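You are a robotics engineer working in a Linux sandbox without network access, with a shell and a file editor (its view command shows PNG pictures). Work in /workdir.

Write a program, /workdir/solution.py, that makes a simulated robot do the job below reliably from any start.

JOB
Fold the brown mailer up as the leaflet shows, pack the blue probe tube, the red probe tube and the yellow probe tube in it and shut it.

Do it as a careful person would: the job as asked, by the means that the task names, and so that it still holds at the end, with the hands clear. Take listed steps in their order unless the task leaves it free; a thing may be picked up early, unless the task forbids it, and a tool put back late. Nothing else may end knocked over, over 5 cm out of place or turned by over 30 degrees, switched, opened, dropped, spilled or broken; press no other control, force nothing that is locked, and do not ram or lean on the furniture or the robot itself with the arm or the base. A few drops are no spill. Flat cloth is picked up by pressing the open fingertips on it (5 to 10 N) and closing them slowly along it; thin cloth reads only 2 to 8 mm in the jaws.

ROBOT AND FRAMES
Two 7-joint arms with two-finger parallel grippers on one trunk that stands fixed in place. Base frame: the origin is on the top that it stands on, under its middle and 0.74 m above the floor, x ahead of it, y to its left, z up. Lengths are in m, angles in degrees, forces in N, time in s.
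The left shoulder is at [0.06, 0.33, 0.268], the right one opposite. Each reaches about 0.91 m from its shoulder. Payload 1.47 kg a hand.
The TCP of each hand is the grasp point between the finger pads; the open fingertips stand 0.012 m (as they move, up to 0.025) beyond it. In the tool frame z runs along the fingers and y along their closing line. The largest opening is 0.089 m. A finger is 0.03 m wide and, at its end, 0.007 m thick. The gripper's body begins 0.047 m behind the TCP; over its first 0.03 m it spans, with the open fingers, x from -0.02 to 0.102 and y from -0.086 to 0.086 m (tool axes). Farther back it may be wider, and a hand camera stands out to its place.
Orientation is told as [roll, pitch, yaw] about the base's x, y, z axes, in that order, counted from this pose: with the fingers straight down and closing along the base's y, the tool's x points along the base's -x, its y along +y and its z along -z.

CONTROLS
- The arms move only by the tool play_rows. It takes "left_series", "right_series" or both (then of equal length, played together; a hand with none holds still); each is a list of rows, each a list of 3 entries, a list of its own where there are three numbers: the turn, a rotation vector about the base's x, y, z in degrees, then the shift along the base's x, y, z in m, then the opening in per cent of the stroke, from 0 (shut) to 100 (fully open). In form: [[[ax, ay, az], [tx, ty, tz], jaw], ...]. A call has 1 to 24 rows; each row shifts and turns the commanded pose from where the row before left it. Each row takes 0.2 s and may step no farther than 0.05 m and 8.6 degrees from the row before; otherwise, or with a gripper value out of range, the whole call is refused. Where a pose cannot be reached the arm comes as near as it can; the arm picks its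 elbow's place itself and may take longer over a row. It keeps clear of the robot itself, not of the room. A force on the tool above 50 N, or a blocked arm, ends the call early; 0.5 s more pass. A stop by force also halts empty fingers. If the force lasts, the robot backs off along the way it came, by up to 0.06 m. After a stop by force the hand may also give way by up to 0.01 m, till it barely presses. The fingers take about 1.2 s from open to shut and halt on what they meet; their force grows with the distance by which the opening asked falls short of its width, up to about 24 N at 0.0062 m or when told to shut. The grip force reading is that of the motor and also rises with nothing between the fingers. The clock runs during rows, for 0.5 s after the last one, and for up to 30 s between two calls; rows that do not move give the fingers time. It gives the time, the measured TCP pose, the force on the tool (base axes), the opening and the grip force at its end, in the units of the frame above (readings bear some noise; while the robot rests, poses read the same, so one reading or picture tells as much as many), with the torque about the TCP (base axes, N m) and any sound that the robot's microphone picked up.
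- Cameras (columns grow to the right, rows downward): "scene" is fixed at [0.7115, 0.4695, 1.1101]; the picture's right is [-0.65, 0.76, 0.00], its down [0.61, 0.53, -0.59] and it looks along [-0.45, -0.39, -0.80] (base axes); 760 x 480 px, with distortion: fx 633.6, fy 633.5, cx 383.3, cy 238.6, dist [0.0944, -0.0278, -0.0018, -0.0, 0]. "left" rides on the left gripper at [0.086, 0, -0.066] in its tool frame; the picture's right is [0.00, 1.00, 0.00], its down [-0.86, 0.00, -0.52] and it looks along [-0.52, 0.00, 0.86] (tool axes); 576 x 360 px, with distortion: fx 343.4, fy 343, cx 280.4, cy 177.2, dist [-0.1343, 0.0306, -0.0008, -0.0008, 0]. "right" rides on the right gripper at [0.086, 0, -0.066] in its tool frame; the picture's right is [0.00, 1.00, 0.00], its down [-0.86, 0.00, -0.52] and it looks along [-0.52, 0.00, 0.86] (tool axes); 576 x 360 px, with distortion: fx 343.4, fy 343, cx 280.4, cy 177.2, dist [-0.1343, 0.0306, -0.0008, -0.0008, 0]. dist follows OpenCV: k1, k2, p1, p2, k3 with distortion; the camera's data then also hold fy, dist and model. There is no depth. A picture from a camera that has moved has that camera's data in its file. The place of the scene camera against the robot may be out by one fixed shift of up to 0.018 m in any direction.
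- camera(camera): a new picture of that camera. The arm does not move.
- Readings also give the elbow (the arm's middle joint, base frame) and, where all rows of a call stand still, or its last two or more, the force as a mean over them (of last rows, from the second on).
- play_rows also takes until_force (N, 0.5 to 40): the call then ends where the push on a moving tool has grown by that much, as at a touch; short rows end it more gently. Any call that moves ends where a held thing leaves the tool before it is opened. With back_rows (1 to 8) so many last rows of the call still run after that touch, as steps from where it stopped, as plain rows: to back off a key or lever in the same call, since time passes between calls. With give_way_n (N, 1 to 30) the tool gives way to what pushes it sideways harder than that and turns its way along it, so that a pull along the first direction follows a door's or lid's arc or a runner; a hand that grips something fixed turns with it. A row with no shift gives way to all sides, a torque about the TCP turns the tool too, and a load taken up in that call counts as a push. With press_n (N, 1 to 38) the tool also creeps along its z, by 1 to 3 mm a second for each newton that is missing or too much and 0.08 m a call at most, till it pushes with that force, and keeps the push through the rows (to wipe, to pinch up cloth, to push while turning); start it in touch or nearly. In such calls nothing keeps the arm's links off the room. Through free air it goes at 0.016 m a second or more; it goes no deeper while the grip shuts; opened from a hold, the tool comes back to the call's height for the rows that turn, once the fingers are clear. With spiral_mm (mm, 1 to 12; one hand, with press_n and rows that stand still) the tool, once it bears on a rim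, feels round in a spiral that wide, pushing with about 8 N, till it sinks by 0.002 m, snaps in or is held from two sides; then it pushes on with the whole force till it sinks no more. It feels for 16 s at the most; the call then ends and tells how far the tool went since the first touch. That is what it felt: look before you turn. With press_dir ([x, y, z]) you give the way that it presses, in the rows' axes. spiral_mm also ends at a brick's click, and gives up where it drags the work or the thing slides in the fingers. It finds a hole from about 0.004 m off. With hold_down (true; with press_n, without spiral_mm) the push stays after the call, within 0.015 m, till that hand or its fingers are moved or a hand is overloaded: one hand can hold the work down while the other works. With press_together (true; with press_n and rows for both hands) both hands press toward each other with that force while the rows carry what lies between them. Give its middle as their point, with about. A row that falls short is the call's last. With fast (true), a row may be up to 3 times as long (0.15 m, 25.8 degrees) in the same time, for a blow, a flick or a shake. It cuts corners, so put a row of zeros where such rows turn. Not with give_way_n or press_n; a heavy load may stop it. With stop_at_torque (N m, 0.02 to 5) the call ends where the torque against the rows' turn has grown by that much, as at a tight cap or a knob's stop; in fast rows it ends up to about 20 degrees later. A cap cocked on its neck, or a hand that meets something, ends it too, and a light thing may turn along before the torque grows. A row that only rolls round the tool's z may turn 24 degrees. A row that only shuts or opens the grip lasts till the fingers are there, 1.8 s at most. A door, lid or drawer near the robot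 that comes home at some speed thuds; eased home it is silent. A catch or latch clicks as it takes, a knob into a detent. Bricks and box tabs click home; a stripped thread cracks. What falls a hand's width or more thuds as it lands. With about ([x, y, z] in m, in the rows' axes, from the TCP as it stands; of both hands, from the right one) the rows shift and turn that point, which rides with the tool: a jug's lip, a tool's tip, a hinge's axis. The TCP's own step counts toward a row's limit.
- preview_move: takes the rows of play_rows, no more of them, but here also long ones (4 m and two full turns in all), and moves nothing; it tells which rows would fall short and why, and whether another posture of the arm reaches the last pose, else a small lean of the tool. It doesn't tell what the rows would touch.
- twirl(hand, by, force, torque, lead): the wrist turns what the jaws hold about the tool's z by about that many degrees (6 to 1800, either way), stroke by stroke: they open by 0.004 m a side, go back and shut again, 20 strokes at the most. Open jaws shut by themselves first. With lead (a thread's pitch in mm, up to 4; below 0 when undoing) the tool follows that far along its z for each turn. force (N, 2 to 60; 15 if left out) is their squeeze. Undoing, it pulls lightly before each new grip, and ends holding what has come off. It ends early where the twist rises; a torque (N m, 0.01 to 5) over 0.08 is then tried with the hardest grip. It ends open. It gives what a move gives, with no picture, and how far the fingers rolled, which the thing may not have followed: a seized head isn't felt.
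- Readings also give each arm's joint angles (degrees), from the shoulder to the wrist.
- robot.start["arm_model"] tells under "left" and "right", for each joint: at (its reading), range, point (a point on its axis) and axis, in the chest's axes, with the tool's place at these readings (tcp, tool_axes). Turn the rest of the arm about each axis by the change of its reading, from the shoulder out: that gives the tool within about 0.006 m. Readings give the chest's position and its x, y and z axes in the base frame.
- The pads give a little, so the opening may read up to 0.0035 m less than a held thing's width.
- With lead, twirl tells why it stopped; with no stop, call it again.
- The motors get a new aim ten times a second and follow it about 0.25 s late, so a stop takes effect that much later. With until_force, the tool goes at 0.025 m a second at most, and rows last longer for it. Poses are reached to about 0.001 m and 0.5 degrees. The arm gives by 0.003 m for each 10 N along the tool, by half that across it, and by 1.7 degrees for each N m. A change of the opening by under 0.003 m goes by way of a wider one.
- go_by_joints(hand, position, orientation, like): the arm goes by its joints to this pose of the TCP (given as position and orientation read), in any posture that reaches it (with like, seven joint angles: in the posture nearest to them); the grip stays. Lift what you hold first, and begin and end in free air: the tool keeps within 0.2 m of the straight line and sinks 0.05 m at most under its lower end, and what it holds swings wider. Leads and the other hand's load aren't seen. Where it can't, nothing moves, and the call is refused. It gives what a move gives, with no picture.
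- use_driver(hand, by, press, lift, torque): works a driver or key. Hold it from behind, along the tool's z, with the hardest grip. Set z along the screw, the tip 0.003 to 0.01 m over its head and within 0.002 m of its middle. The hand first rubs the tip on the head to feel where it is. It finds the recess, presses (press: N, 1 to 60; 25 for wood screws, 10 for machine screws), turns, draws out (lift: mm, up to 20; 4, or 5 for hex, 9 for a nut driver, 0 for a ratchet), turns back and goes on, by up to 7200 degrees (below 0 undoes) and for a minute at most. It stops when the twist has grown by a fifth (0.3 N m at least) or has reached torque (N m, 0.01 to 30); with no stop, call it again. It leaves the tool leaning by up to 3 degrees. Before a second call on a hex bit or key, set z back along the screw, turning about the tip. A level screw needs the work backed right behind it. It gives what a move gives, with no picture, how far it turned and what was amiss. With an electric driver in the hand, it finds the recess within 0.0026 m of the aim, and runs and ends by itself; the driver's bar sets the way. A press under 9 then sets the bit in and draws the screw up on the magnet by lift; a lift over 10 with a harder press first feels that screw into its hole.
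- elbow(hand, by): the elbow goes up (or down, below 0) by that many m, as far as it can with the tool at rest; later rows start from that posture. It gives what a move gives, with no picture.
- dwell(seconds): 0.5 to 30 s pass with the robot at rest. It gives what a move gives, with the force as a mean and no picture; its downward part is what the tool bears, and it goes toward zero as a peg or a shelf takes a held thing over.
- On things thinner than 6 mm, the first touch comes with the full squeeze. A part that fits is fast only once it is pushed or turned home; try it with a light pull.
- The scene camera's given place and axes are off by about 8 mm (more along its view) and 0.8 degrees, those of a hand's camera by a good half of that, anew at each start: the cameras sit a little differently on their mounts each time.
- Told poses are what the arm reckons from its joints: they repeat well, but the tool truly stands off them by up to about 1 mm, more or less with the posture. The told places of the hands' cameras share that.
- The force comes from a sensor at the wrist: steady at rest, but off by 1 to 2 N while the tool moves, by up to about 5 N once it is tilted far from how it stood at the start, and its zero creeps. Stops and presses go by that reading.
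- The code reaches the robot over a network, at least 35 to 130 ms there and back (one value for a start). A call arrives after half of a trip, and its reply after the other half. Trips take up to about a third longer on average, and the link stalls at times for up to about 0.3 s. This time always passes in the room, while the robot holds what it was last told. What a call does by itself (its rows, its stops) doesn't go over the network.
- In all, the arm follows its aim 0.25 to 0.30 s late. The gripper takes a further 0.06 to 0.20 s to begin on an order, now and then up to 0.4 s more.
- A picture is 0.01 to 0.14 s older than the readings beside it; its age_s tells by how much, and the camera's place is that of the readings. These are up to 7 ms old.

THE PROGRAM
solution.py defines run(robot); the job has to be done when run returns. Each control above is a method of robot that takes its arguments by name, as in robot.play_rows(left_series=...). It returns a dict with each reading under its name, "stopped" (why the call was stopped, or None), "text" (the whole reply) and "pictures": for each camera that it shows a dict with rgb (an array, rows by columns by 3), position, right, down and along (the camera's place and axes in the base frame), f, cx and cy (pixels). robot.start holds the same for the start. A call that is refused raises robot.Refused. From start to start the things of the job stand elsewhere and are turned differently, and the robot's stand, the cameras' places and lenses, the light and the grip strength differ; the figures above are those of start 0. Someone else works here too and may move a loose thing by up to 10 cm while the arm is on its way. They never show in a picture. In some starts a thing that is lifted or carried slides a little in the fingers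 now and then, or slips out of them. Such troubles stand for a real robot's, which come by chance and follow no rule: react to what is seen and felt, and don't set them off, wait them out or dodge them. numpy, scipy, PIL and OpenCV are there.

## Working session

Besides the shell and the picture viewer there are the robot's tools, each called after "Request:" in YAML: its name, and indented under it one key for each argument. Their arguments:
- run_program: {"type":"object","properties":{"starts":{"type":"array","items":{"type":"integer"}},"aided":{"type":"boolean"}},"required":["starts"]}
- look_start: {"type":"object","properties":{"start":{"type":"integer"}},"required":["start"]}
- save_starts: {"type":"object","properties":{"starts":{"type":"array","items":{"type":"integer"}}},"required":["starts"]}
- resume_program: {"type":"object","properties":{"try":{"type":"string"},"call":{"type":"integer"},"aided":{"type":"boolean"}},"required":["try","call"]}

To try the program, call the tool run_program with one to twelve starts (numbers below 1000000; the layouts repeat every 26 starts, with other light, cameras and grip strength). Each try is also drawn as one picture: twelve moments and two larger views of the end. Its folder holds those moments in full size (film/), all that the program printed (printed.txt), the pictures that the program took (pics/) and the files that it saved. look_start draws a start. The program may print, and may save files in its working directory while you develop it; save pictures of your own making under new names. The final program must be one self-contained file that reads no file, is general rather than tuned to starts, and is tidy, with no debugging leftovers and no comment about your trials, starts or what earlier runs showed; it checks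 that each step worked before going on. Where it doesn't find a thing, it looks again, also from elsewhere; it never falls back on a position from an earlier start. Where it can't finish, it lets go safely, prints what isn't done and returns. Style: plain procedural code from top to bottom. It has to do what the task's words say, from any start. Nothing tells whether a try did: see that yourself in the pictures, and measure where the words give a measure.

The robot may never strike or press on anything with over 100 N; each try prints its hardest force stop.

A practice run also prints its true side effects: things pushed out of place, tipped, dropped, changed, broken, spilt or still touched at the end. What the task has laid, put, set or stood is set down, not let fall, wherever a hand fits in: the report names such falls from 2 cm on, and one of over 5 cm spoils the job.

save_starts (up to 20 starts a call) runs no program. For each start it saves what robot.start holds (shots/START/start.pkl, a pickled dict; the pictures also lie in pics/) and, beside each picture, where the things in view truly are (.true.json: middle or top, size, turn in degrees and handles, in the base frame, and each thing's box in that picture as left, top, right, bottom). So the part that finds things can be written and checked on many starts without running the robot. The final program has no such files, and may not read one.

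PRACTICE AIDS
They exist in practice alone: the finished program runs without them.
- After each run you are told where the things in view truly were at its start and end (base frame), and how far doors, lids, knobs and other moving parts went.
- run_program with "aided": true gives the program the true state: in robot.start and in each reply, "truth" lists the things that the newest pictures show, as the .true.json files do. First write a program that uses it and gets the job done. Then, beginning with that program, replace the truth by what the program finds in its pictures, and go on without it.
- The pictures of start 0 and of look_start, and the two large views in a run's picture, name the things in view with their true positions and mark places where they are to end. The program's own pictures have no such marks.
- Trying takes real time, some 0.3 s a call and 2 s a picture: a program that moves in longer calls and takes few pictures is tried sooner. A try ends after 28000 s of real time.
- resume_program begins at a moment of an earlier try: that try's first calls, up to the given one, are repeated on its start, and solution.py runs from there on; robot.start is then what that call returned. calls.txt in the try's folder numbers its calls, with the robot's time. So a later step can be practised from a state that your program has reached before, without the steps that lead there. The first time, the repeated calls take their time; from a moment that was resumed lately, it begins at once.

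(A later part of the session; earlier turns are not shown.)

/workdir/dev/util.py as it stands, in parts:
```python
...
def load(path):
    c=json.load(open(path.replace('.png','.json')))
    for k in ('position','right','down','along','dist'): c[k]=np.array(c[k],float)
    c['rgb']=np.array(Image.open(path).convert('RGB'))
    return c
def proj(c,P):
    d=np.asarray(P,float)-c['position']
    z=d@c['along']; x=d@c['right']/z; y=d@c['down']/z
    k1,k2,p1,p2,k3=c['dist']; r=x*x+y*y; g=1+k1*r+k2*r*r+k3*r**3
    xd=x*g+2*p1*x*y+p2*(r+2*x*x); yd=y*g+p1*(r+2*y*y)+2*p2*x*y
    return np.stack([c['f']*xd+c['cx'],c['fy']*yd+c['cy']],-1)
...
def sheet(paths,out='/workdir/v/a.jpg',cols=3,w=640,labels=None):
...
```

```bash
cd /workdir; for f in e9 e11 e16 e17 e18; do echo "#### $f"; cat dev/$f.py; done; cat dev/util.py
```

```text
#### e9
def run(robot):
    init(robot); S['q']=1
    setbox(*tbox()); edge=0.35
    Rh=T([0,0,1],[-1,0,0]); R=T(lean(0,42),[1,0,0])
    gop('left',P(180,25,120),R)
    gop('right',P(-30,0,100),Rh); jaw('left',0)
    hold('right',P(-30,0,3),Rh,100,22)
    front=lambda a:wall_push(49,1,58.5,25,R,a,48)
    p=front(-4)[0]
    move(left=[(p+[0.03,0,0.05],R,0),(p+[0.03,0,0],R,0),front(-4)])
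    move(left=[front(a) for a in np.linspace(0,150,24)]); snap('left')
    robot.dwell(seconds=8)
    move(left=[front(a) for a in np.linspace(140,60,6)]+[(np.array([0.55,0.25,0.15]),R)]); snap('left')
    setbox(*tbox()); up('right',0.12); S['q']=0
    Rp=T([0,0,1],[0,1,0])
    move(right=[(P(52,40,120),Rp,50),(P(52,40,45),Rp,50)]); robot.elbow(hand='right',by=0.3); jaw('right',0); snap('left'); info('right')
    carry('right',[(edge-0.075,0.16,90)]); snap('left')
    for a in (90,45,0,-45):
        carry('right',[(edge-0.085,0.16,b) for b in np.linspace(a,a-45,7)]); snap('left'); info('right')
        note(robot.elbow(hand='right',by=0.3)); info('right')
    snap('scene')
    jaw('right',50); snap('left')
    setbox(*tbox())
    up('right',0.12)
    Rh=T(lean(90,25),[0,1,0])
    move(right=[(P(14,190,120),Rh)]); info('right')
    hold('right',P(14,172,3),Rh,45,22,x=16)
    R=T(lean(180,38),[-1,0,0])
    back=lambda a:wall_push(49,-1,207,20,R,a,52)
    p=back(-4)[0]
    move(left=[(p+[0.03,0,0.05],R,0),(p+[0.03,0,0],R,0),back(-4)]); info('left')
    for a0,a1 in ((0,15),(15,40),(40,90),(90,120),(120,140),(140,155)):
        move(left=[back(a) for a in np.linspace(a0,a1,8)]); snap('left')
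    snap('scene'); info('left')
    move(left=[back(a) for a in np.linspace(140,65,12)]); snap('left'); snap('scene')
#### e11
def ear(h,sv,su,R,top=175,wall=80,z=24,rho=30,chunks=((-12,45),(45,90),(90,135),(135,175),(175,190))):
    Rl=B['M'].T@R
    pts=np.array([[x,y,0] for x in(-16,16) for y in(-7,7)]+[[x,y,-d] for x in(-16,16) for y in(-13,13) for d in (10,24)])@Rl.T
    def pose(a):
        c,s=cs(a); e=np.array([-su*s,sv*c,0]); n=np.array([su*c,sv*s,0])
        H=np.array([su*(49+(z+8)/np.tan(np.radians(wall))),sv*116,z])
        k=pts[np.argmin(pts@n)]
        q=H+e*rho+n*(1.5-k@n)
        return tip(P(*q),R,0)
    p=pose(-15)[0]
    move(**{h:[(p-R[:,2]*0.09,R,0),pose(-15)]})
    for a0,a1 in chunks:
        move(**{h:[pose(a) for a in np.linspace(a0,a1,6)]}); snap(h)
    S['robot'].dwell(seconds=3)
    move(**{h:[pose(a) for a in np.linspace(a1,120,6)]+[(pose(120)[0]-R[:,2]*0.09,R)]}); snap(h)
def run(robot):
    init(robot); S['q']=1
    setbox(*tbox(snap('scene'))); edge=0.35
    Rh=T(lean(90,25),[0,1,0])
    move(right=[(P(20,190,120),Rh,35)])
    hold('right',P(20,174,3),Rh,35,22,x=16)
    R=T(lean(180,38),[-1,0,0])
    back=lambda a:wall_push(49,-1,np.interp(a,[95,125],[207,58]),20,R,a,52)
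    p=back(-4)[0]
    move(left=[(p+[0.03,0,0.05],R,0),(p+[0.03,0,0],R,0),back(-4)])
    for a0,a1 in ((0,95),(95,125),(125,152)):
        move(left=[back(a) for a in np.linspace(a0,a1,12)]); snap('left')
    robot.dwell(seconds=8)
    move(left=[wall_push(49,-1,58,20,R,a,52) for a in np.linspace(140,100,4)]+[(P(-200,20,100),R)]); snap('left')
    up('right',0.14); setbox(*tbox(snap('scene')))
    Rp=T([0,0,1],[0,1,0])
    move(right=[(P(52,40,140),Rp,40),(P(52,40,45),Rp,40)]); jaw('right',0)
    carry('right',[(edge-0.085,0.15,b) for b in np.linspace(-90,0,13)]); jaw('right',40); up('right',0.13)
    setbox(*tbox(snap('left')))
    Rh=T([0,0,1],[0,-1,0])
    gop('right',P(5,-45,130),Rh); jaw('right',0)
    Re=T([0,0,1],[0,1,0])
    move(left=[(np.array([0.52,0.25,0.2]),Re),(P(65,150,150),Re)])
    hold('right',P(5,-45,3),Rh,0,20); snap('scene')
    ear('left',1,1,Re,wall=81)
    Re=T(lean(45,35),lean(45,90))
    move(left=[(P(0,230,150),Re)])
    ear('left',1,-1,Re,wall=80); snap('scene')
#### e16
def run(robot):
    init(robot); S['q']=2; S['leftj']=0
    setbox(*tbox(snap('scene')))
    for su in (1,-1):
        p=wallpose(1,su,50); o=(p[0]+B['M'][:,1]*0.07+Z*0.02,p[1])
        move(left=[o,p,wallpose(1,su,75),wallpose(1,su,93)],step=0.015); snap('left')
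        robot.dwell(seconds=5)
        move(left=[p,o]); snap('left')
    W=rollway(1); W=[rollpose(1,*w) for w in W]
    move(left=[rollpose(1,230,60,30,45),rollpose(1,265,20,30,45),rollpose(1,262,-30,35,45),W[0]])
    for a,b in ((1,15),(15,18),(18,20),(20,22),(22,23)):
        move(left=W[a:b],step=0.01); snap('left')
    S['q']=0
    move(left=[rollpose(1,110,16,0,11)]*3); snap('left')
    move(left=[rollpose(1,110,16,0,11)[:2]+(8.5,)]*3); snap('left')
    jaw('left',30); snap('left'); up('left',0.15); snap('left'); snap('scene')
#### e17
def run(robot):
    init(robot); S['q']=0; S['leftj']=30
    setbox(*tbox(snap('scene')))
    R=T(lean(0,10),[1,0,0])
    move(left=[tip(P(0,114,90),R),tip(P(0,114,74),R)]); snap('left')
    move(left=[tip(P(0,114,58),R)],step=0.004,until_force=2); snap('left')
    for f in (8,15,25):
        r=move(left=[S['left']]*6,press_n=f,press_dir=[0,0,-1]); snap('left')
    print([k for k in r.keys()])
    up('left',0.15); snap('left')
    move(left=[(P(20,60,170),T(lean(0,10),[0,-1,0]))]); snap('left')
#### e18
def run(robot):
    init(robot); S['q']=2; S['rightj']=0
    setbox(*tbox(snap('scene')))
    carry('right',[(0.235,0.125,b) for b in (190,205)])
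    jaw('right',40); up('right',0.10); setbox(*tbox(snap('scene')))
    Rh=T(lean(90,8),[1,0,0])
    move(right=[(P(25,40,110),Rh,0),(P(14,65,70),Rh,0)]); info('right')
    p=earpose(-1,-1,-15)
    gop('left',np.array([0.52,0.25,0.25]),T([0,0,1],[1,0,0]))
    hold('right',P(14,65,3),Rh,0,20); setbox(*tbox(snap('scene')))
    move(left=[(p[0]-p[1][:,2]*0.06+Z*0.1,p[1])]); info('left')
    side(-1); snap('scene')
import numpy as np, json, cv2, pickle, glob, os
from PIL import Image, ImageDraw
def load(path):
    c=json.load(open(path.replace('.png','.json')))
    for k in ('position','right','down','along','dist'): c[k]=np.array(c[k],float)
    c['rgb']=np.array(Image.open(path).convert('RGB'))
    return c
def proj(c,P):
    d=np.asarray(P,float)-c['position']
    z=d@c['along']; x=d@c['right']/z; y=d@c['down']/z
    k1,k2,p1,p2,k3=c['dist']; r=x*x+y*y; g=1+k1*r+k2*r*r+k3*r**3
    xd=x*g+2*p1*x*y+p2*(r+2*x*x); yd=y*g+p1*(r+2*y*y)+2*p2*x*y
    return np.stack([c['f']*xd+c['cx'],c['fy']*yd+c['cy']],-1)
def ortho(c,x0,x1,y0,y1,z,res):
    xs=np.arange(x1,x0,-res); ys=np.arange(y1,y0,-res)
    X,Y=np.meshgrid(xs,ys,indexing='ij')
    uv=proj(c,np.stack([X,Y,0*X+z],-1)).astype(np.float32)
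    return cv2.remap(c['rgb'],uv[...,0],uv[...,1],cv2.INTER_CUBIC)
def sheet(paths,out='/workdir/v/a.jpg',cols=3,w=640,labels=None):
    ims=[Image.open(p).convert('RGB') if isinstance(p,str) else Image.fromarray(p) for p in paths]
    h=int(w*ims[0].height/ims[0].width); rows=(len(ims)+cols-1)//cols
    S=Image.new('RGB',(w*cols,h*rows))
    for i,a in enumerate(ims):
        a=a.resize((w,h),Image.LANCZOS)
        t=labels[i] if labels else (os.path.basename(paths[i]) if isinstance(paths[i],str) else str(i))
        ImageDraw.Draw(a).text((4,2),t,fill='yellow',font_size=16)
        S.paste(a,(w*(i%cols),h*(i//cols)))
    S.save(out,quality=88)
```

```bash
cd /workdir; ls start0/pics shots/0 shots/0/pics; cat shots/5/pics/000_scene.true.json | head -c 6000; echo; cat dev/model.py; cat dev/wing.py
```

```text
shots/0:
pics
start.pkl

shots/0/pics:
000_left.json
000_left.png
000_left.true.json
000_right.json
000_right.png
000_right.true.json
000_scene.json
000_scene.png
000_scene.true.json

start0/pics:
000_left.json
000_left.png
000_right.json
000_right.png
000_scene.json
000_scene.png
{"time_s": 0.0, "things": [{"name": "brown mailer", "centre": [0.27, 0.134, 0.002], "size": [0.238, 0.098, 0.003], "yaw": 90.0, "tilt": 0, "foot_top_z": [0.0, 0.003], "box": [376, 185, 467, 252]}, {"name": "blue probe tube", "centre": [0.093, -0.12, 0.009], "size": [0.204, 0.018, 0.018], "yaw": -179.0, "tilt": 0, "foot_top_z": [0.0, 0.018], "box": [240, 231, 333, 273]}, {"name": "red probe tube", "centre": [0.178, -0.173, 0.009], "size": [0.204, 0.018, 0.018], "yaw": 173.0, "tilt": 0, "foot_top_z": [0.0, 0.018], "box": [262, 255, 352, 310]}, {"name": "yellow probe tube", "centre": [0.231, -0.255, 0.009], "size": [0.204, 0.018, 0.018], "yaw": 178.0, "tilt": 0, "foot_top_z": [0.0, 0.018],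 "box": [255, 292, 357, 349]}, {"name": "brown mailer front wall", "centre": [0.348, 0.133, 0.002], "moves": "turns", "axis": [0.0, -1.0, 0.0], "pivot": [0.319, 0.134, 0.002], "now": -0.0, "shut_open": [90.0, 0.0], "box": [420, 193, 492, 261]}, {"name": "brown mailer left front ear", "centre": [0.347, -0.004, 0.002], "handles": [[0.343, -0.019, 0.002]], "moves": "turns", "axis": [-1.0, 0.0, 0.0], "pivot": [0.349, 0.018, 0.002], "now": -0.0, "shut_open": [90.0, 0.0], "box": [412, 251, 446, 271]}, {"name": "brown mailer right front ear", "centre": [0.347, 0.271, 0.002], "handles": [[0.344, 0.286, 0.002]], "moves": "turns", "axis": [1.0, 0.0, 0.0], "pivot": [0.349, 0.249, 0.002], "now": -0.0, "shut_open": [90.0, 0.0], "box": [468, 184, 493, 199]}, {"name": "brown mailer left outer wall", "centre": [0.27, -0.015, 0.002], "moves": "turns", "axis": [-1.0, 0.0, 0.0], "pivot": [0.27, 0.014, 0.002], "now": -0.0, "shut_open": [90.0, 0.0], "box": [360, 237, 419, 270]}, {"name": "brown mailer left wall top", "centre": [0.27, -0.048, 0.002], "moves": "turns", "axis": [-1.0, 0.0, 0.0], "pivot": [0.27, -0.045, 0.002], "now": 0.0, "shut_open": [90.0, 0.0], "box": [361, 254, 404, 271]}, {"name": "brown mailer left inner wall", "centre": [0.27, -0.08, 0.002], "handles": [[0.27, -0.102, 0.002]], "moves": "turns", "axis": [-1.0, 0.0, 0.0], "pivot": [0.27, -0.052, 0.002], "now": 0.0, "shut_open": [90.0, 0.0], "box": [347, 255, 402, 288]}, {"name": "brown mailer right outer wall", "centre": [0.27, 0.283, 0.002], "moves": "turns", "axis": [1.0, 0.0, 0.0], "pivot": [0.27, 0.253, 0.002], "now": -0.0, "shut_open": [90.0, 0.0], "box": [443, 170, 478, 192]}, {"name": "brown mailer back wall", "centre": [0.191, 0.134, 0.002], "moves": "turns", "axis": [0.0, 1.0, 0.0], "pivot": [0.221, 0.134, 0.002],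 "now": -0.0, "shut_open": [90.0, 0.0], "box": [352, 221, 382, 236]}, {"name": "brown mailer left back ear", "centre": [0.193, -0.004, 0.002], "handles": [[0.197, -0.019, 0.002]], "moves": "turns", "axis": [-1.0, 0.0, 0.0], "pivot": [0.191, 0.018, 0.002], "now": 0.0, "shut_open": [90.0, 0.0], "box": [348, 228, 375, 248]}, {"name": "brown mailer right wall top", "centre": [0.27, 0.315, 0.002], "moves": "turns", "axis": [1.0, 0.0, 0.0], "pivot": [0.27, 0.312, 0.002], "now": 0.0, "shut_open": [90.0, 0.0], "box": [440, 167, 477, 179]}, {"name": "brown mailer right inner wall", "centre": [0.27, 0.347, 0.002], "handles": [[0.27, 0.369, 0.002]], "moves": "turns", "axis": [1.0, 0.0, 0.0], "pivot": [0.27, 0.319, 0.002], "now": 0.0, "shut_open": [90.0, 0.0], "box": [441, 157, 485, 178]}, {"name": "brown mailer lid", "centre": [0.115, 0.134, 0.002], "moves": "turns", "axis": [0.0, 1.0, 0.0], "pivot": [0.162, 0.134, 0.002], "now": -0.0, "shut_open": [90.0, 0.0], "box": [316, 172, 361, 226]}]}
import numpy as np, cv2, sys
exec(open('/workdir/dev/lib0.py').read()); exec(open('/workdir/dev/ik.py').read()); exec(open('/workdir/dev/lib1.py').read())
from PIL import Image
# panels: name -> (parent, hinge point, hinge axis, polygon in flat coordinates)
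def panels():
    D={'floor':(None,None,None,[(-49,-119),(49,-119),(49,119),(-49,119)])}
    D['fw']=('floor',(49,0),(0,-1),[(49,-116),(107.5,-116),(107.5,116),(49,116)])
    D['bw']=('floor',(-49,0),(0,1),[(-49,-116),(-108,-116),(-108,116),(-49,116)])
    D['lid']=('bw',(-108,0),(0,1),[(-108,-108.5),(-203,-108.5),(-203,108.5),(-108,108.5)])
    D['tuck']=('lid',(-203,0),(0,1),[(-203,-104.5),(-245,-104.5),(-256,-92),(-256,92),(-245,104.5),(-203,104.5)])
    for s,n in((1,'+'),(-1,'-')):
        f=lambda L:[(u,s*v) for u,v in L]
        D['fe'+n]=('fw',(0,s*116),(s,0),f([(52,116),(105,116),(105,138),(90,161.5),(52,161.5)]))
        D['be'+n]=('bw',(0,s*116),(s,0),f([(-52,116),(-105,116),(-105,138),(-90,161.5),(-52,161.5)]))
        D['ow'+n]=('floor',(0,s*119),(s,0),f([(-51,119),(51,119),(51,178),(-51,178)]))
        D['wt'+n]=('ow'+n,(0,s*178),(s,0),f([(-47,178),(47,178),(47,185),(-47,185)]))
        D['iw'+n]=('wt'+n,(0,s*185),(s,0),f([(-47,185),(47,185),(44,243.5),(9,246),(-9,246),(-44,243.5)]))
        D['wg'+n]=('lid',(0,s*108.5),(s,0),f([(-110,108.5),(-125,140),(-155,160),(-180,160),(-195,140),(-201,108.5)]))
    return D
PAN=panels()
def poses(A):
    X={}
    for n,(par,h,ax,poly) in PAN.items():
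        if par is None: X[n]=(np.eye(3),np.zeros(3)); continue
        R,t=X[par]; M=rot([*ax,0],A.get(n,0)+1e-9); p=np.array([*h,1.5])
        X[n]=(R@M,t+R@(p-M@p))
    return X
def boxpts(x0,x1,y0,y1,z0,z1,d=4):
    g=lambda a,b:np.linspace(a,b,max(2,int(abs(b-a)/d)+1))
    Q=np.stack(np.meshgrid(g(x0,x1),g(y0,y1),g(z0,z1),indexing='ij'),-1)
    m=np.ones(Q.shape[:3],bool); m[1:-1,1:-1,1:-1]=False
    return Q[m]
def gripper(j):
    w=88.8*j/200; t=tipz(j)*1000; G={}
    both=lambda Q:np.r_[Q,Q*[1,-1,1]]
    G['tip']=both(boxpts(-16,16,w,w+7,t-10,t,2))
    G['fing']=both(boxpts(-16,16,w,w+13,t-42,t-10,3))
    k=50+36*j/100
    G['link']=both(np.concatenate([boxpts(-16,16,w*(1-a)+5*a,w+13+(k-w-13)*a,t-42-13*a,t-42-13*a-1) for a in np.linspace(0,1,5)]+[boxpts(-16,16,w,k,t-55,-47)]))
    G['body']=np.r_[boxpts(-23,23,-51,51,-47,-77),boxpts(-35,35,-51,51,-77,-150,6),boxpts(-50,-25,-17,17,-80,-120),boxpts(-40,40,-40,40,-150,-200,8)]
    G['cam']=np.r_[boxpts(70,105,-20,20,-60,-100),boxpts(35,70,-8,8,-80,-100)]
    return G
def pdist(Q,poly):
    poly=np.array(poly,float); d=np.full(len(Q),1e9); ins=np.zeros(len(Q),bool)
    for a,b in zip(poly,np.roll(poly,-1,0)):
        e=b-a; s=np.clip((Q[:,:2]-a)@e/(e@e),0,1); d=np.minimum(d,np.linalg.norm(Q[:,:2]-a-s[:,None]*e,axis=1))
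        ins^=((a[1]>Q[:,1])!=(b[1]>Q[:,1]))&(Q[:,0]<a[0]+(Q[:,1]-a[1])*e[0]/(e[1]+1e-12))
    return np.hypot(np.where(ins,0,d),Q[:,2]-1.5)-1.5
def clear(pose,A,lim=12):
    p,R,j=pose; X=poses(A); out={}
    for g,Q in gripper(j).items():
        Q=(Q@R.T+(p-B['C'])*1000)@B['M']
        for n,(M,t) in X.items():
            d=pdist((Q-t)@M,PAN[n][3]).min()
            if d<lim and d<out.get(n,(99,))[0]+(3 if g not in('tip','fing') and out.get(n,(0,''))[1] in('tip','fing') else 0): out[n]=(round(float(d)),g)
    return ' '.join(f'{n}:{d}{g}' for n,(d,g) in out.items())
def draw(items,out='/workdir/v/b.jpg',cols=4):
    ims=[]
    for poses_,A in items:
        X=poses(A); im=np.full((300,3*300,3),255,np.uint8)
        for k,(ax,ay,o) in enumerate(((1,2,(60,280)),(0,2,(150,280)),(1,0,(60,150)))):
            f=lambda Q:np.int32(np.c_[Q[:,ax]*0.8+o[0]+300*k,-Q[:,ay]*0.8+o[1]])
            for p,R,j in poses_:
                for g,Q in gripper(j).items():
                    q=f((Q@R.T+(p-B['C'])*1000)@B['M']); q=q[(q[:,0]>=300*k)&(q[:,0]<300*k+300)&(q[:,1]>=0)&(q[:,1]<300)]; im[q[:,1],q[:,0]]=(0,0,0) if g!='cam' else (0,0,255)
            for n,(M,t) in X.items():
                cv2.polylines(im,[f(np.array([(*q,1.5) for q in PAN[n][3]])@M.T+t)],True,(200,100,0))
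        ims.append(im)
    while len(ims)%2: ims.append(ims[0]*0+255)
    Image.fromarray(np.vstack([np.hstack(ims[i:i+2]) for i in range(0,len(ims),2)])).save(out)
def flap(R,H,ax,e0,n0,a,rho,j=0):
    # closed finger against the outer face of a flap; H hinge point, e0 flat direction, n0 way it folds
    Rl=B['M'].T@R
    pts=np.array([[x,y,0] for x in(-16,16) for y in(-7,7)]+[[x,y,-d] for x in(-16,16) for y in(-13,13) for d in (10,24)])@Rl.T
    c,s=cs(a); e=e0*c+n0*s; n=e0*s-n0*c
    k=pts[np.argmin(pts@n)]
    return tip(P(*(H+e*rho+n*(1.5-k@n))),R,0)
exec(open('/workdir/dev/lib2.py').read())
def chain(h,q):
    t,R,Pn,A=fk(h,q); pts=[Pn[1],Pn[2],Pn[3],Pn[3]+(Pn[4]-Pn[3])-A[4]*((Pn[4]-Pn[3])@A[4]),Pn[5],Pn[6]-A[6]*((Pn[6]-Pn[5])@A[6]),t-R[:,2]*0.05]
    return np.concatenate([np.linspace(a,b,12) for a,b in zip(pts,pts[1:])])
def armgap(ql,qr):
    a,b=chain('left',ql),chain('right',qr); d=np.linalg.norm(a[:,None]-b[None],axis=2); i,j=np.unravel_index(d.argmin(),d.shape)
    return round(d.min(),3),i//12,j//12
from util import *
best=[]
for s in range(26):
    T=[]
    for cam in('scene','left','right'):
        T+=json.load(open(f'../shots/{s}/pics/000_{cam}.true.json'))['things']
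    m=[t for t in T if t['name']=='brown mailer'][0]
    a=np.radians(m['yaw']); V=np.array([np.cos(a),np.sin(a),0]); U=np.cross(V,[0,0,1.]); C=np.array([*m['centre'][:2],0.003])
    for cam in('left','right'):
        c=load(f'../shots/{s}/pics/000_{cam}.png')
        for sv in(1,-1):
            q=C+U*-0.155+V*sv*0.135
            uv=proj(c,q)
            if 60<uv[0]<516 and 40<uv[1]<230 and (q-c['position'])@c['along']>0: best.append((np.linalg.norm(q-c['position']),s,cam,sv,c,C,U,V))
best.sort(key=lambda b:b[0]); print([(round(b[0],2),)+b[1:4] for b in best[:10]])
ims=[]
for d,s,cam,sv,c,C,U,V in best[:4]:
    us=np.arange(-270,-30,0.33); vs=np.arange(190,50,-0.33)
    Vv,Uu=np.meshgrid(vs,us,indexing='ij')
    uv=proj(c,C+Uu[...,None]*U/1000+sv*Vv[...,None]*V/1000).astype(np.float32)
    im=cv2.remap(c['rgb'],uv[...,0],uv[...,1],cv2.INTER_CUBIC)
    for u in range(-260,-30,20): cv2.line(im,(int((u+270)/.33),0),(int((u+270)/.33),8),(255,255,0),1); cv2.putText(im,str(u),(int((u+270)/.33)-15,22),0,0.35,(255,255,0))
    for v in range(60,190,20): cv2.line(im,(0,int((190-v)/.33)),(8,int((190-v)/.33)),(255,255,0),1); cv2.putText(im,str(v),(10,int((190-v)/.33)+4),0,0.35,(255,255,0))
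    ims.append(im)
sheet(ims,cols=2,w=727)
```

View /workdir/start0/pics/000_scene.png

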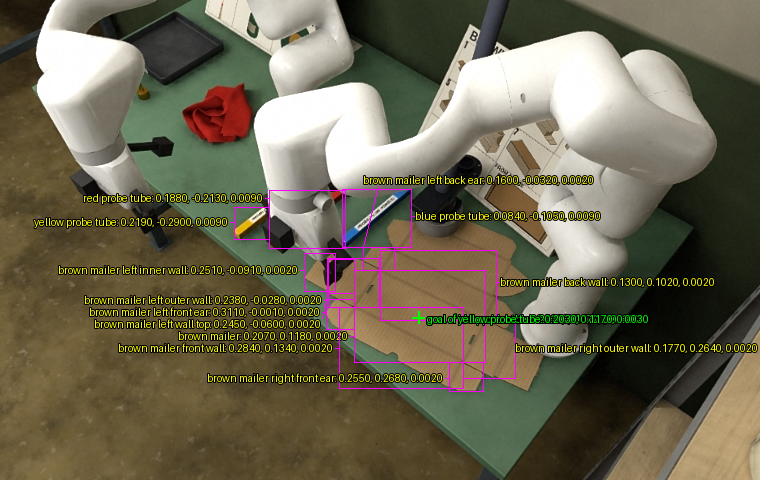

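```bash
cd /workdir; ls v; cd dev; python3 wing.py; ls ../runs/029_start5/pics | tail -5; for r in 003 004 005 006; do ls ../runs/${r}_start5/pics | head -20; done
```

```text
a.jpg
b.jpg
m0.jpg
m1.jpg
m2.jpg
o002.jpg
o010.jpg
[]
237_left.png
241_left.json
241_left.png
243_scene.json
243_scene.png
000_left.json
000_left.png
000_right.json
000_right.png
000_scene.json
000_scene.png
002_left.json
002_left.png
004_left.json
004_left.png
007_left.json
007_left.png
008_scene.json
008_scene.png
010_left.json
010_left.png
000_left.json
000_left.png
000_right.json
000_right.png
000_scene.json
000_scene.png
001_scene.json
001_scene.png
010_scene.json
010_scene.png
011_right.json
011_right.png
013_left.json
013_left.png
014_scene.json
014_scene.png
016_left.json
016_left.png
018_left.json
018_left.png
000_left.json
000_left.png
000_right.json
000_right.png
000_scene.json
000_scene.png
000_left.json
000_left.png
000_right.json
000_right.png
000_scene.json
000_scene.png
008_right.json
008_right.png
010_right.json
010_right.png
013_right.json
013_right.png
016_right.json
016_right.png
019_right.json
019_right.png
022_right.json
022_right.png
025_right.json
025_right.pngTraceback (most recent call last):
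  File "/workdir/dev/wing.py", line 25, in <module>
    sheet(ims,cols=2,w=727)
    ~~~~~^^^^^^^^^^^^^^^^^^
  File "/workdir/dev/util.py", line 21, in sheet
    h=int(w*ims[0].height/ims[0].width); rows=(len(ims)+cols-1)//cols
            ~~~^^^
IndexError: list index out of range
```

View /workdir/v/a.jpg

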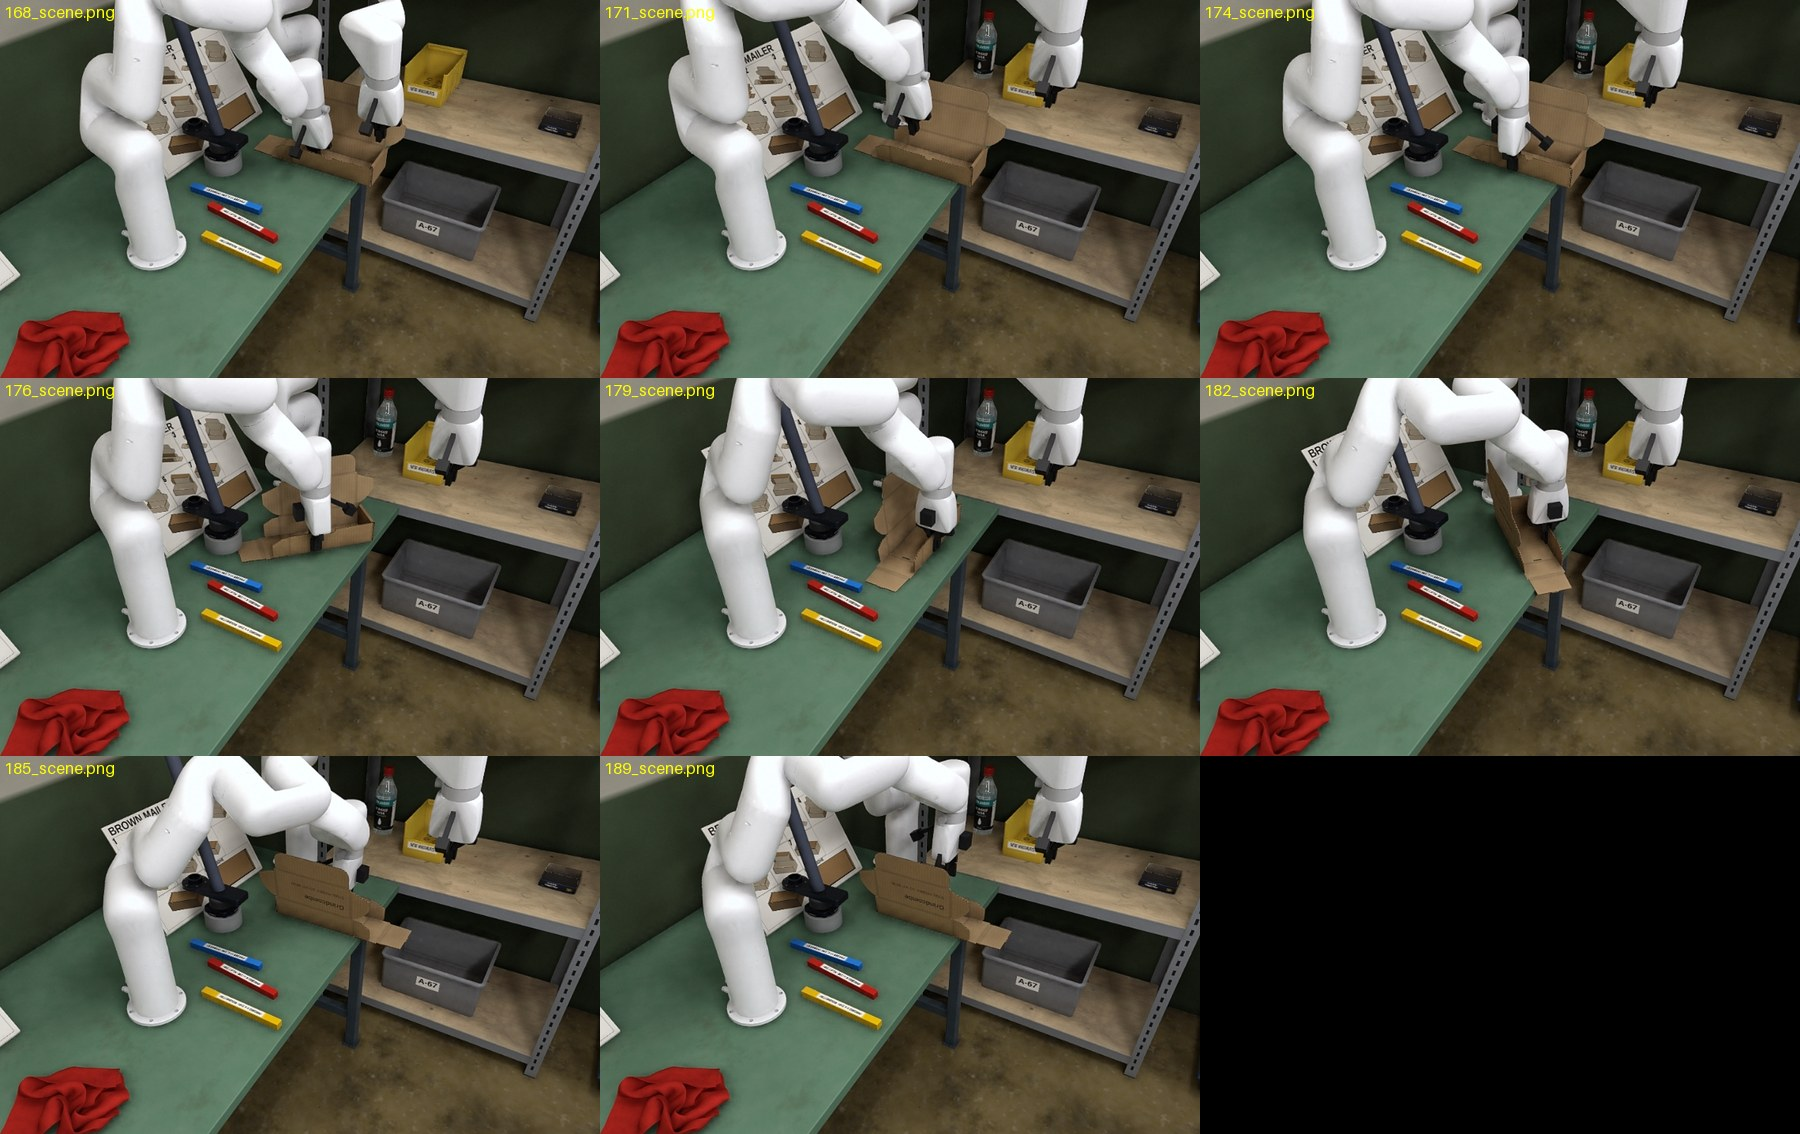

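```bash
cd /workdir/dev; python3 -c "
from util import *
f=sorted(glob.glob('../runs/003_start5/pics/*.png')+glob.glob('../runs/004_start5/pics/*.png')+glob.glob('../runs/006_start5/pics/*.png'))
f=[x for x in f if '/000' not in x]
sheet(f[:24],cols=6,w=320,labels=[x[8:11]+'/'+os.path.basename(x)[:5] for x in f])"
```

```text
(no output)
```

View /workdir/v/a.jpg

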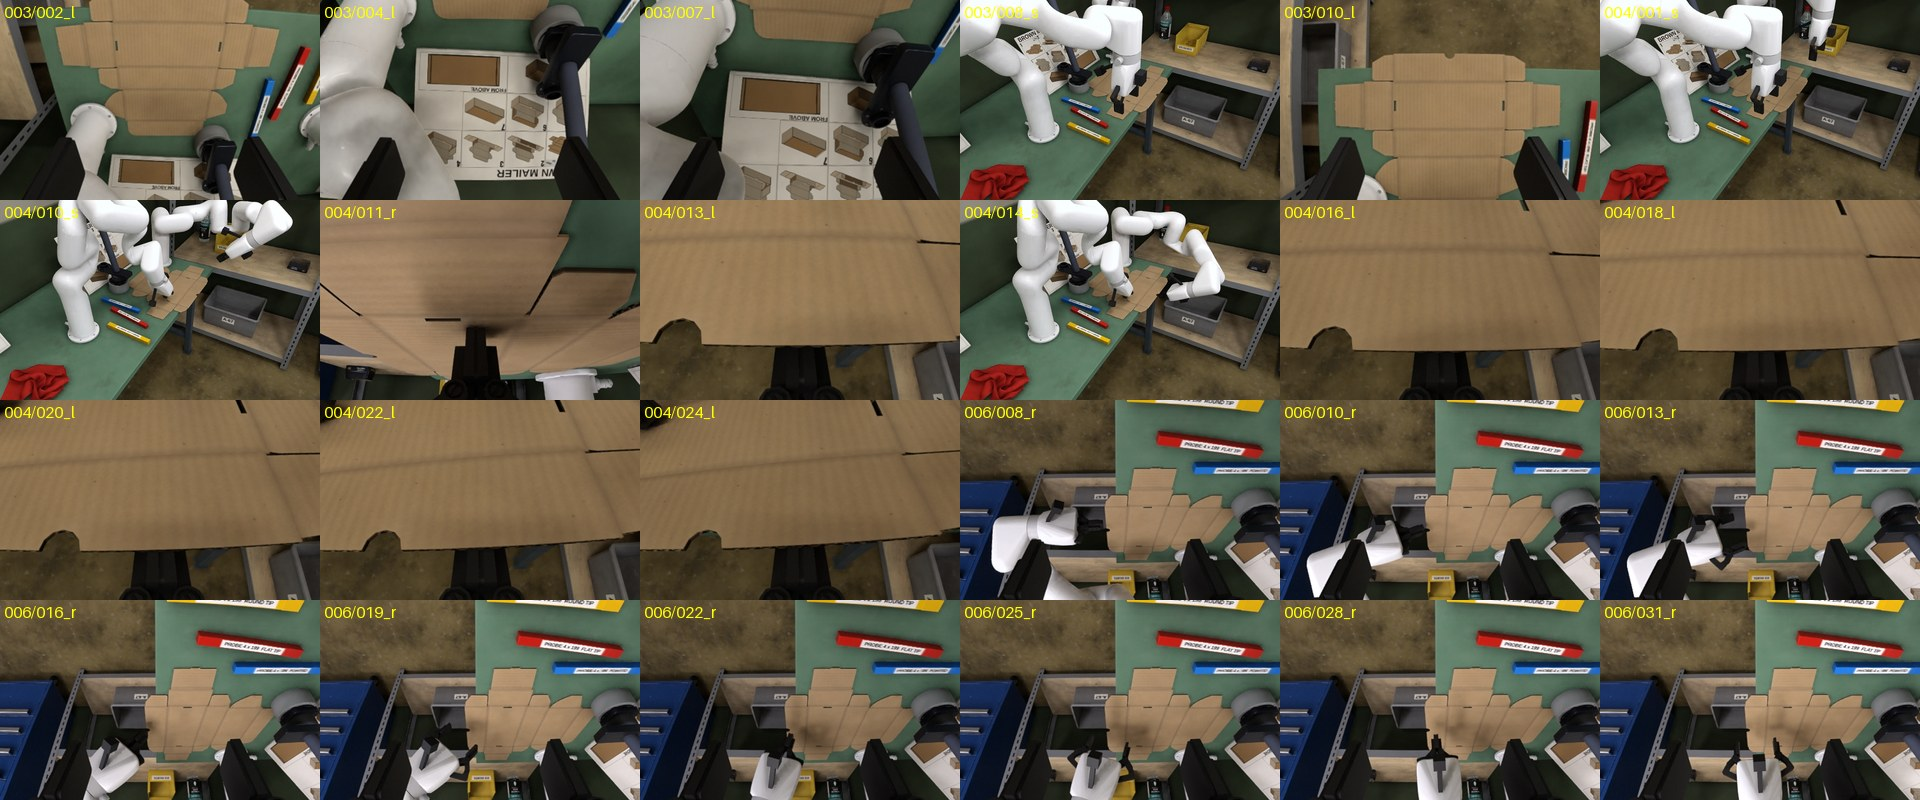

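```bash
cd /workdir/dev; python3 -c "
from util import *
c=load('../runs/003_start5/pics/002_left.png')
C=np.array([0.27,0.134,0.003]);U=np.array([1.,0,0]);V=np.array([0,1.,0])
us=np.arange(-280,130,0.45); vs=np.arange(270,-270,-0.45)
Uu,Vv=np.meshgrid(us[::-1],vs,indexing='ij')
uv=proj(c,C+Uu[...,None]*U/1000+Vv[...,None]*V/1000).astype(np.float32)
im=cv2.remap(c['rgb'],uv[...,0],uv[...,1],cv2.INTER_CUBIC)
for u in range(-280,130,20):
  y=int((130-u)/.45); cv2.line(im,(0,y),(8,y),(255,255,0),1); cv2.putText(im,str(u),(10,y+4),0,0.4,(255,255,0))
for v in range(-260,270,20):
  x=int((270-v)/.45); cv2.line(im,(x,0),(x,8),(255,255,0),1); cv2.putText(im,str(v),(x-12,22),0,0.35,(255,255,0))
Image.fromarray(im).save('../v/b.jpg',quality=90)
a=[np.array(Image.open('../runs/003_start5/pics/%s_left.png'%k).convert('RGB'))[::-1,::-1] for k in ('004','007')]
a=[a[0][20:290,70:430].copy(),a[1][0:270,100:460].copy()]
sheet(a,cols=2,w=900)
"
```

```text
(no output)
```

View /workdir/v/a.jpg

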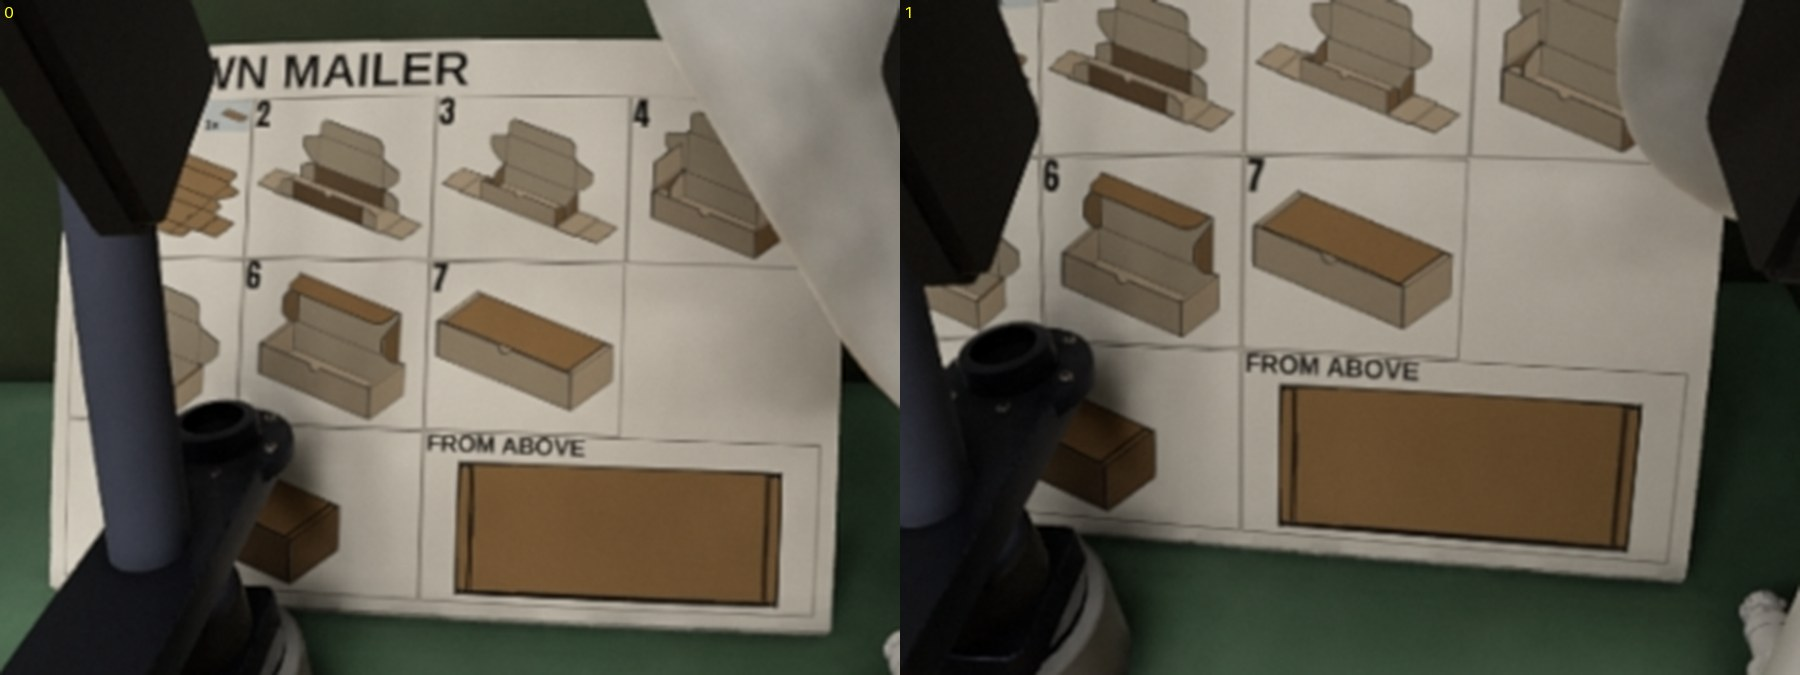

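View /workdir/v/b.jpg

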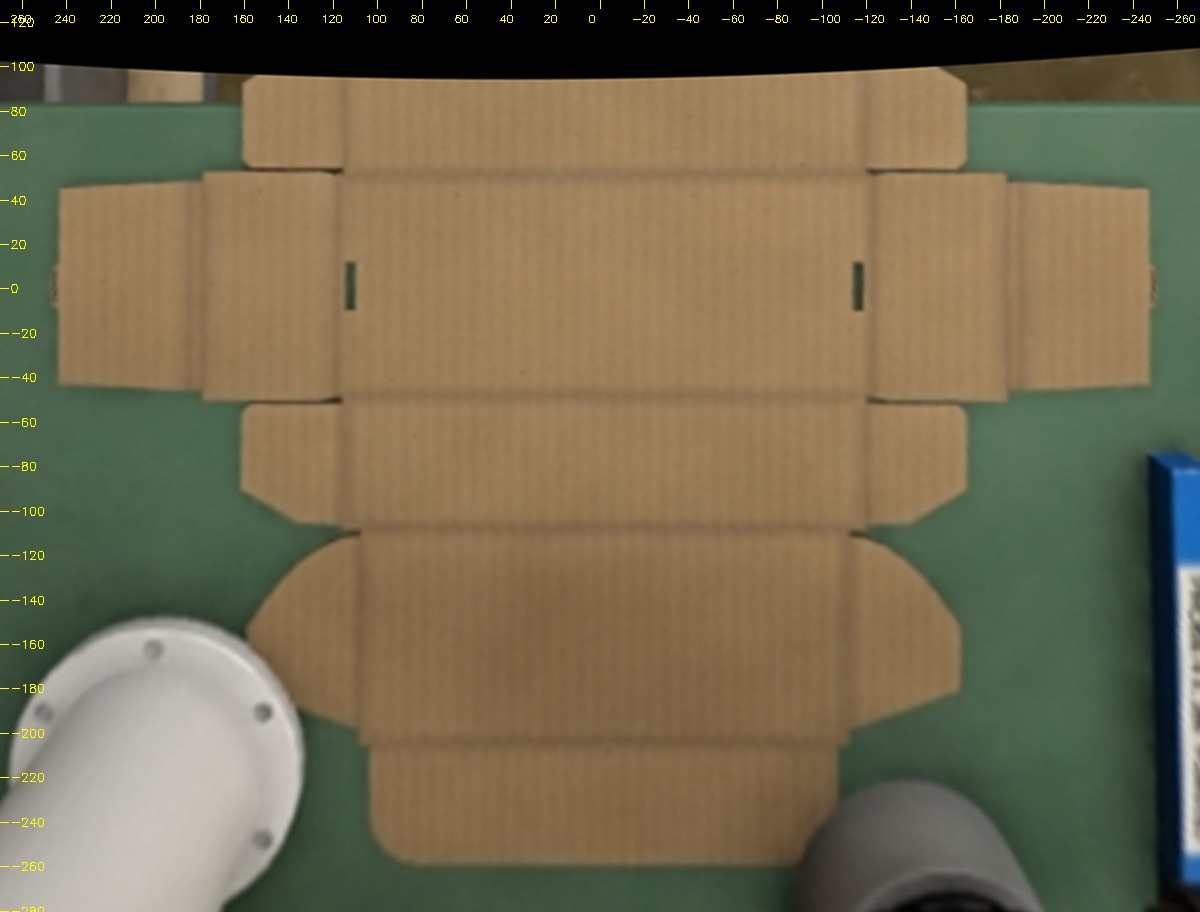

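```bash
cd /workdir; sed -i 's/f(\[(-110,108.5),(-125,140),(-155,160),(-180,160),(-195,140),(-201,108.5)\])/f([(-110,108.5),(-114,120),(-124,134),(-138,148),(-153,159.5),(-180,159.5),(-197,108.5)])/' dev/model.py; cut -c1-260 runs/029_start5/printed.txt | tail -22; tail -22 runs/029_start5/calls.txt | cut -c1-150; cd dev; python3 -c "
from util import *
f=sorted(glob.glob('../runs/029_start5/pics/*.png'))[-7:-1]
sheet(f,cols=3,w=576)"
```

```text
     M [0.221, 0.158, 0.002] yaw 180.0 tilt 0, bw=82, fw=90, rfe=89, riw=93, rwt=86 F [-0.1, -0.4, 0.0] [-0.6, -0.2, -0.2]
     M [0.235, 0.126, 0.002] yaw -155.0 tilt 0, bw=82, fw=90, rfe=89, rwt=86 F [-0.2, -0.4, 0.0] [-0.5, -0.3, -0.4]
   q [59.1, 10.3, 18.4, 135.5, -19.0, 31.0, -22.1] elbow [0.098, -0.2349, 0.5471]
   like [ 10.  -1.   0. 115.   0.  67. 125.] 0.0
   q [12.7, -1.3, -2.7, 114.8, -0.2, 66.5, 125.1] elbow [0.105, 0.3218, 0.5617]
     M [0.235, 0.127, 0.002] yaw -155.0 tilt 0, bw=83, fw=90, rfe=90, riw=90, row=90, rwt=89 F [-0.5, -0.3, 0.2] [-0.8, -5.1, 18.3]
   q [8.8, 39.9, 2.6, 80.3, 26.2, 110.8, 119.0] elbow [0.2851, 0.2931, 0.4589]
     M [0.234, 0.132, 0.002] yaw -153.0 tilt 0, bw=84, fw=90, lbe=172, rbe=91, riw=88, row=90 F [-0.4, 1.0, 0.9] [0.5, -4.5, 20.8]
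     M [0.234, 0.132, 0.002] yaw -153.0 tilt 0, bw=84, fw=90, lbe=101, rbe=90, rfe=90, riw=87, row=90, rwt=92 F [-0.3, -0.4, -0.4] [0.7, -3.0, 19.6]
     M [0.237, 0.124, 0.002] yaw -157.0 tilt 0, bw=84, fw=90, lbe=101, lfe=172, rbe=90, riw=86, row=90, rwt=94 F [0.6, -0.8, -0.3] [0.1, -3.0, 20.1]
     M [0.237, 0.125, 0.002] yaw -157.0 tilt 0, bw=85, fw=90, lfe=99, rbe=90, riw=85, row=90, rwt=94 F [-0.5, -0.4, -0.4] [-0.1, -2.0, 19.3]
     M [0.237, 0.125, 0.002] yaw -157.0 tilt 0, bw=85, fw=90, lbe=100, lfe=99, riw=85, row=90, rwt=94 F [-0.5, -0.3, 0.1] [-0.2, -2.0, 18.9]
     M [0.235, 0.13, 0.002] yaw -155.0 tilt 0, bw=85, fw=90, lbe=100, lfe=99, rbe=90, rfe=90, riw=85, row=90, rwt=94 F [1.5, -1.6, -0.5] [-0.4, -0.4, 18.6]
     M [0.235, 0.13, 0.002] yaw -155.0 tilt 0, bw=85, fw=90, lbe=100, rbe=90, rfe=90, riw=85, row=90, rwt=94 F [-0.4, -0.1, -0.2] [-0.1, -0.3, 20.4]
     M [0.235, 0.13, 0.002] yaw -155.0 tilt 0, bw=85, fw=90, lbe=100, lfe=99, liw=11, low=91, lwt=78, rbe=90, riw=85, row=90 F [0.4, 0.1, 1.9] [-0.4, 0.2, 19.1]
     M [0.235, 0.13, 0.002] yaw -155.0 tilt 0, bw=85, fw=90, lbe=90, lfe=89, liw=67, low=89, lwt=95, row=90 F [-2.6, -1.5, 4.4] [-0.4, 0.2, 19.1]
     M [0.235, 0.13, 0.002] yaw -155.0 tilt 0, bw=85, fw=90, lbe=90, lfe=89, liw=68, low=89, lwt=94, row=90 F [-10.3, -2.4, 16.4] [-0.4, 0.1, 19.0]
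     M [0.236, 0.131, 0.002] yaw -155.0 tilt 0, bw=85, fw=90, lbe=89, lfe=89, liw=77, low=89, lwt=88, row=90 F [-11.8, -4.4, 17.9] [1.9, -0.5, 20.5]
     M [0.236, 0.13, 0.002] yaw -155.0 tilt 0, bw=85, fw=90, lbe=90, lfe=89, liw=107, low=90, lwt=70, row=90 F [-0.3, -0.3, 0.0] [1.2, -1.0, 20.9]
     M [0.236, 0.13, 0.002] yaw -155.0 tilt 0, bw=85, fw=90, lbe=89, lfe=89, liw=106, low=90, lwt=71, row=90 F [-2.2, 2.7, 19.6] [0.4, 0.3, 20.8]
     M [0.236, 0.13, 0.002] yaw -155.0 tilt 0, bw=85, fw=90, lbe=90, lfe=89, liw=107, low=90, lwt=70, row=90 F [-0.6, -0.3, -0.2] [0.7, -0.6, 21.8]
181 270.9 s dwell
182 272.3 s play_rows
183 272.4 s camera
184 275.4 s play_rows
185 280.8 s play_rows
186 283.2 s play_rows
187 283.3 s camera
188 285.1 s play_rows
189 285.2 s camera
190 286.5 s play_rows
191 286.6 s camera
192 288.4 s play_rows
193 288.5 s camera
194 290.6 s play_rows
195 291.8 s play_rows
196 291.9 s camera
197 293.1 s play_rows
198 294.5 s play_rows
199 297.1 s play_rows
200 297.2 s camera
201 298.4 s play_rows
202 298.4 s camera
```

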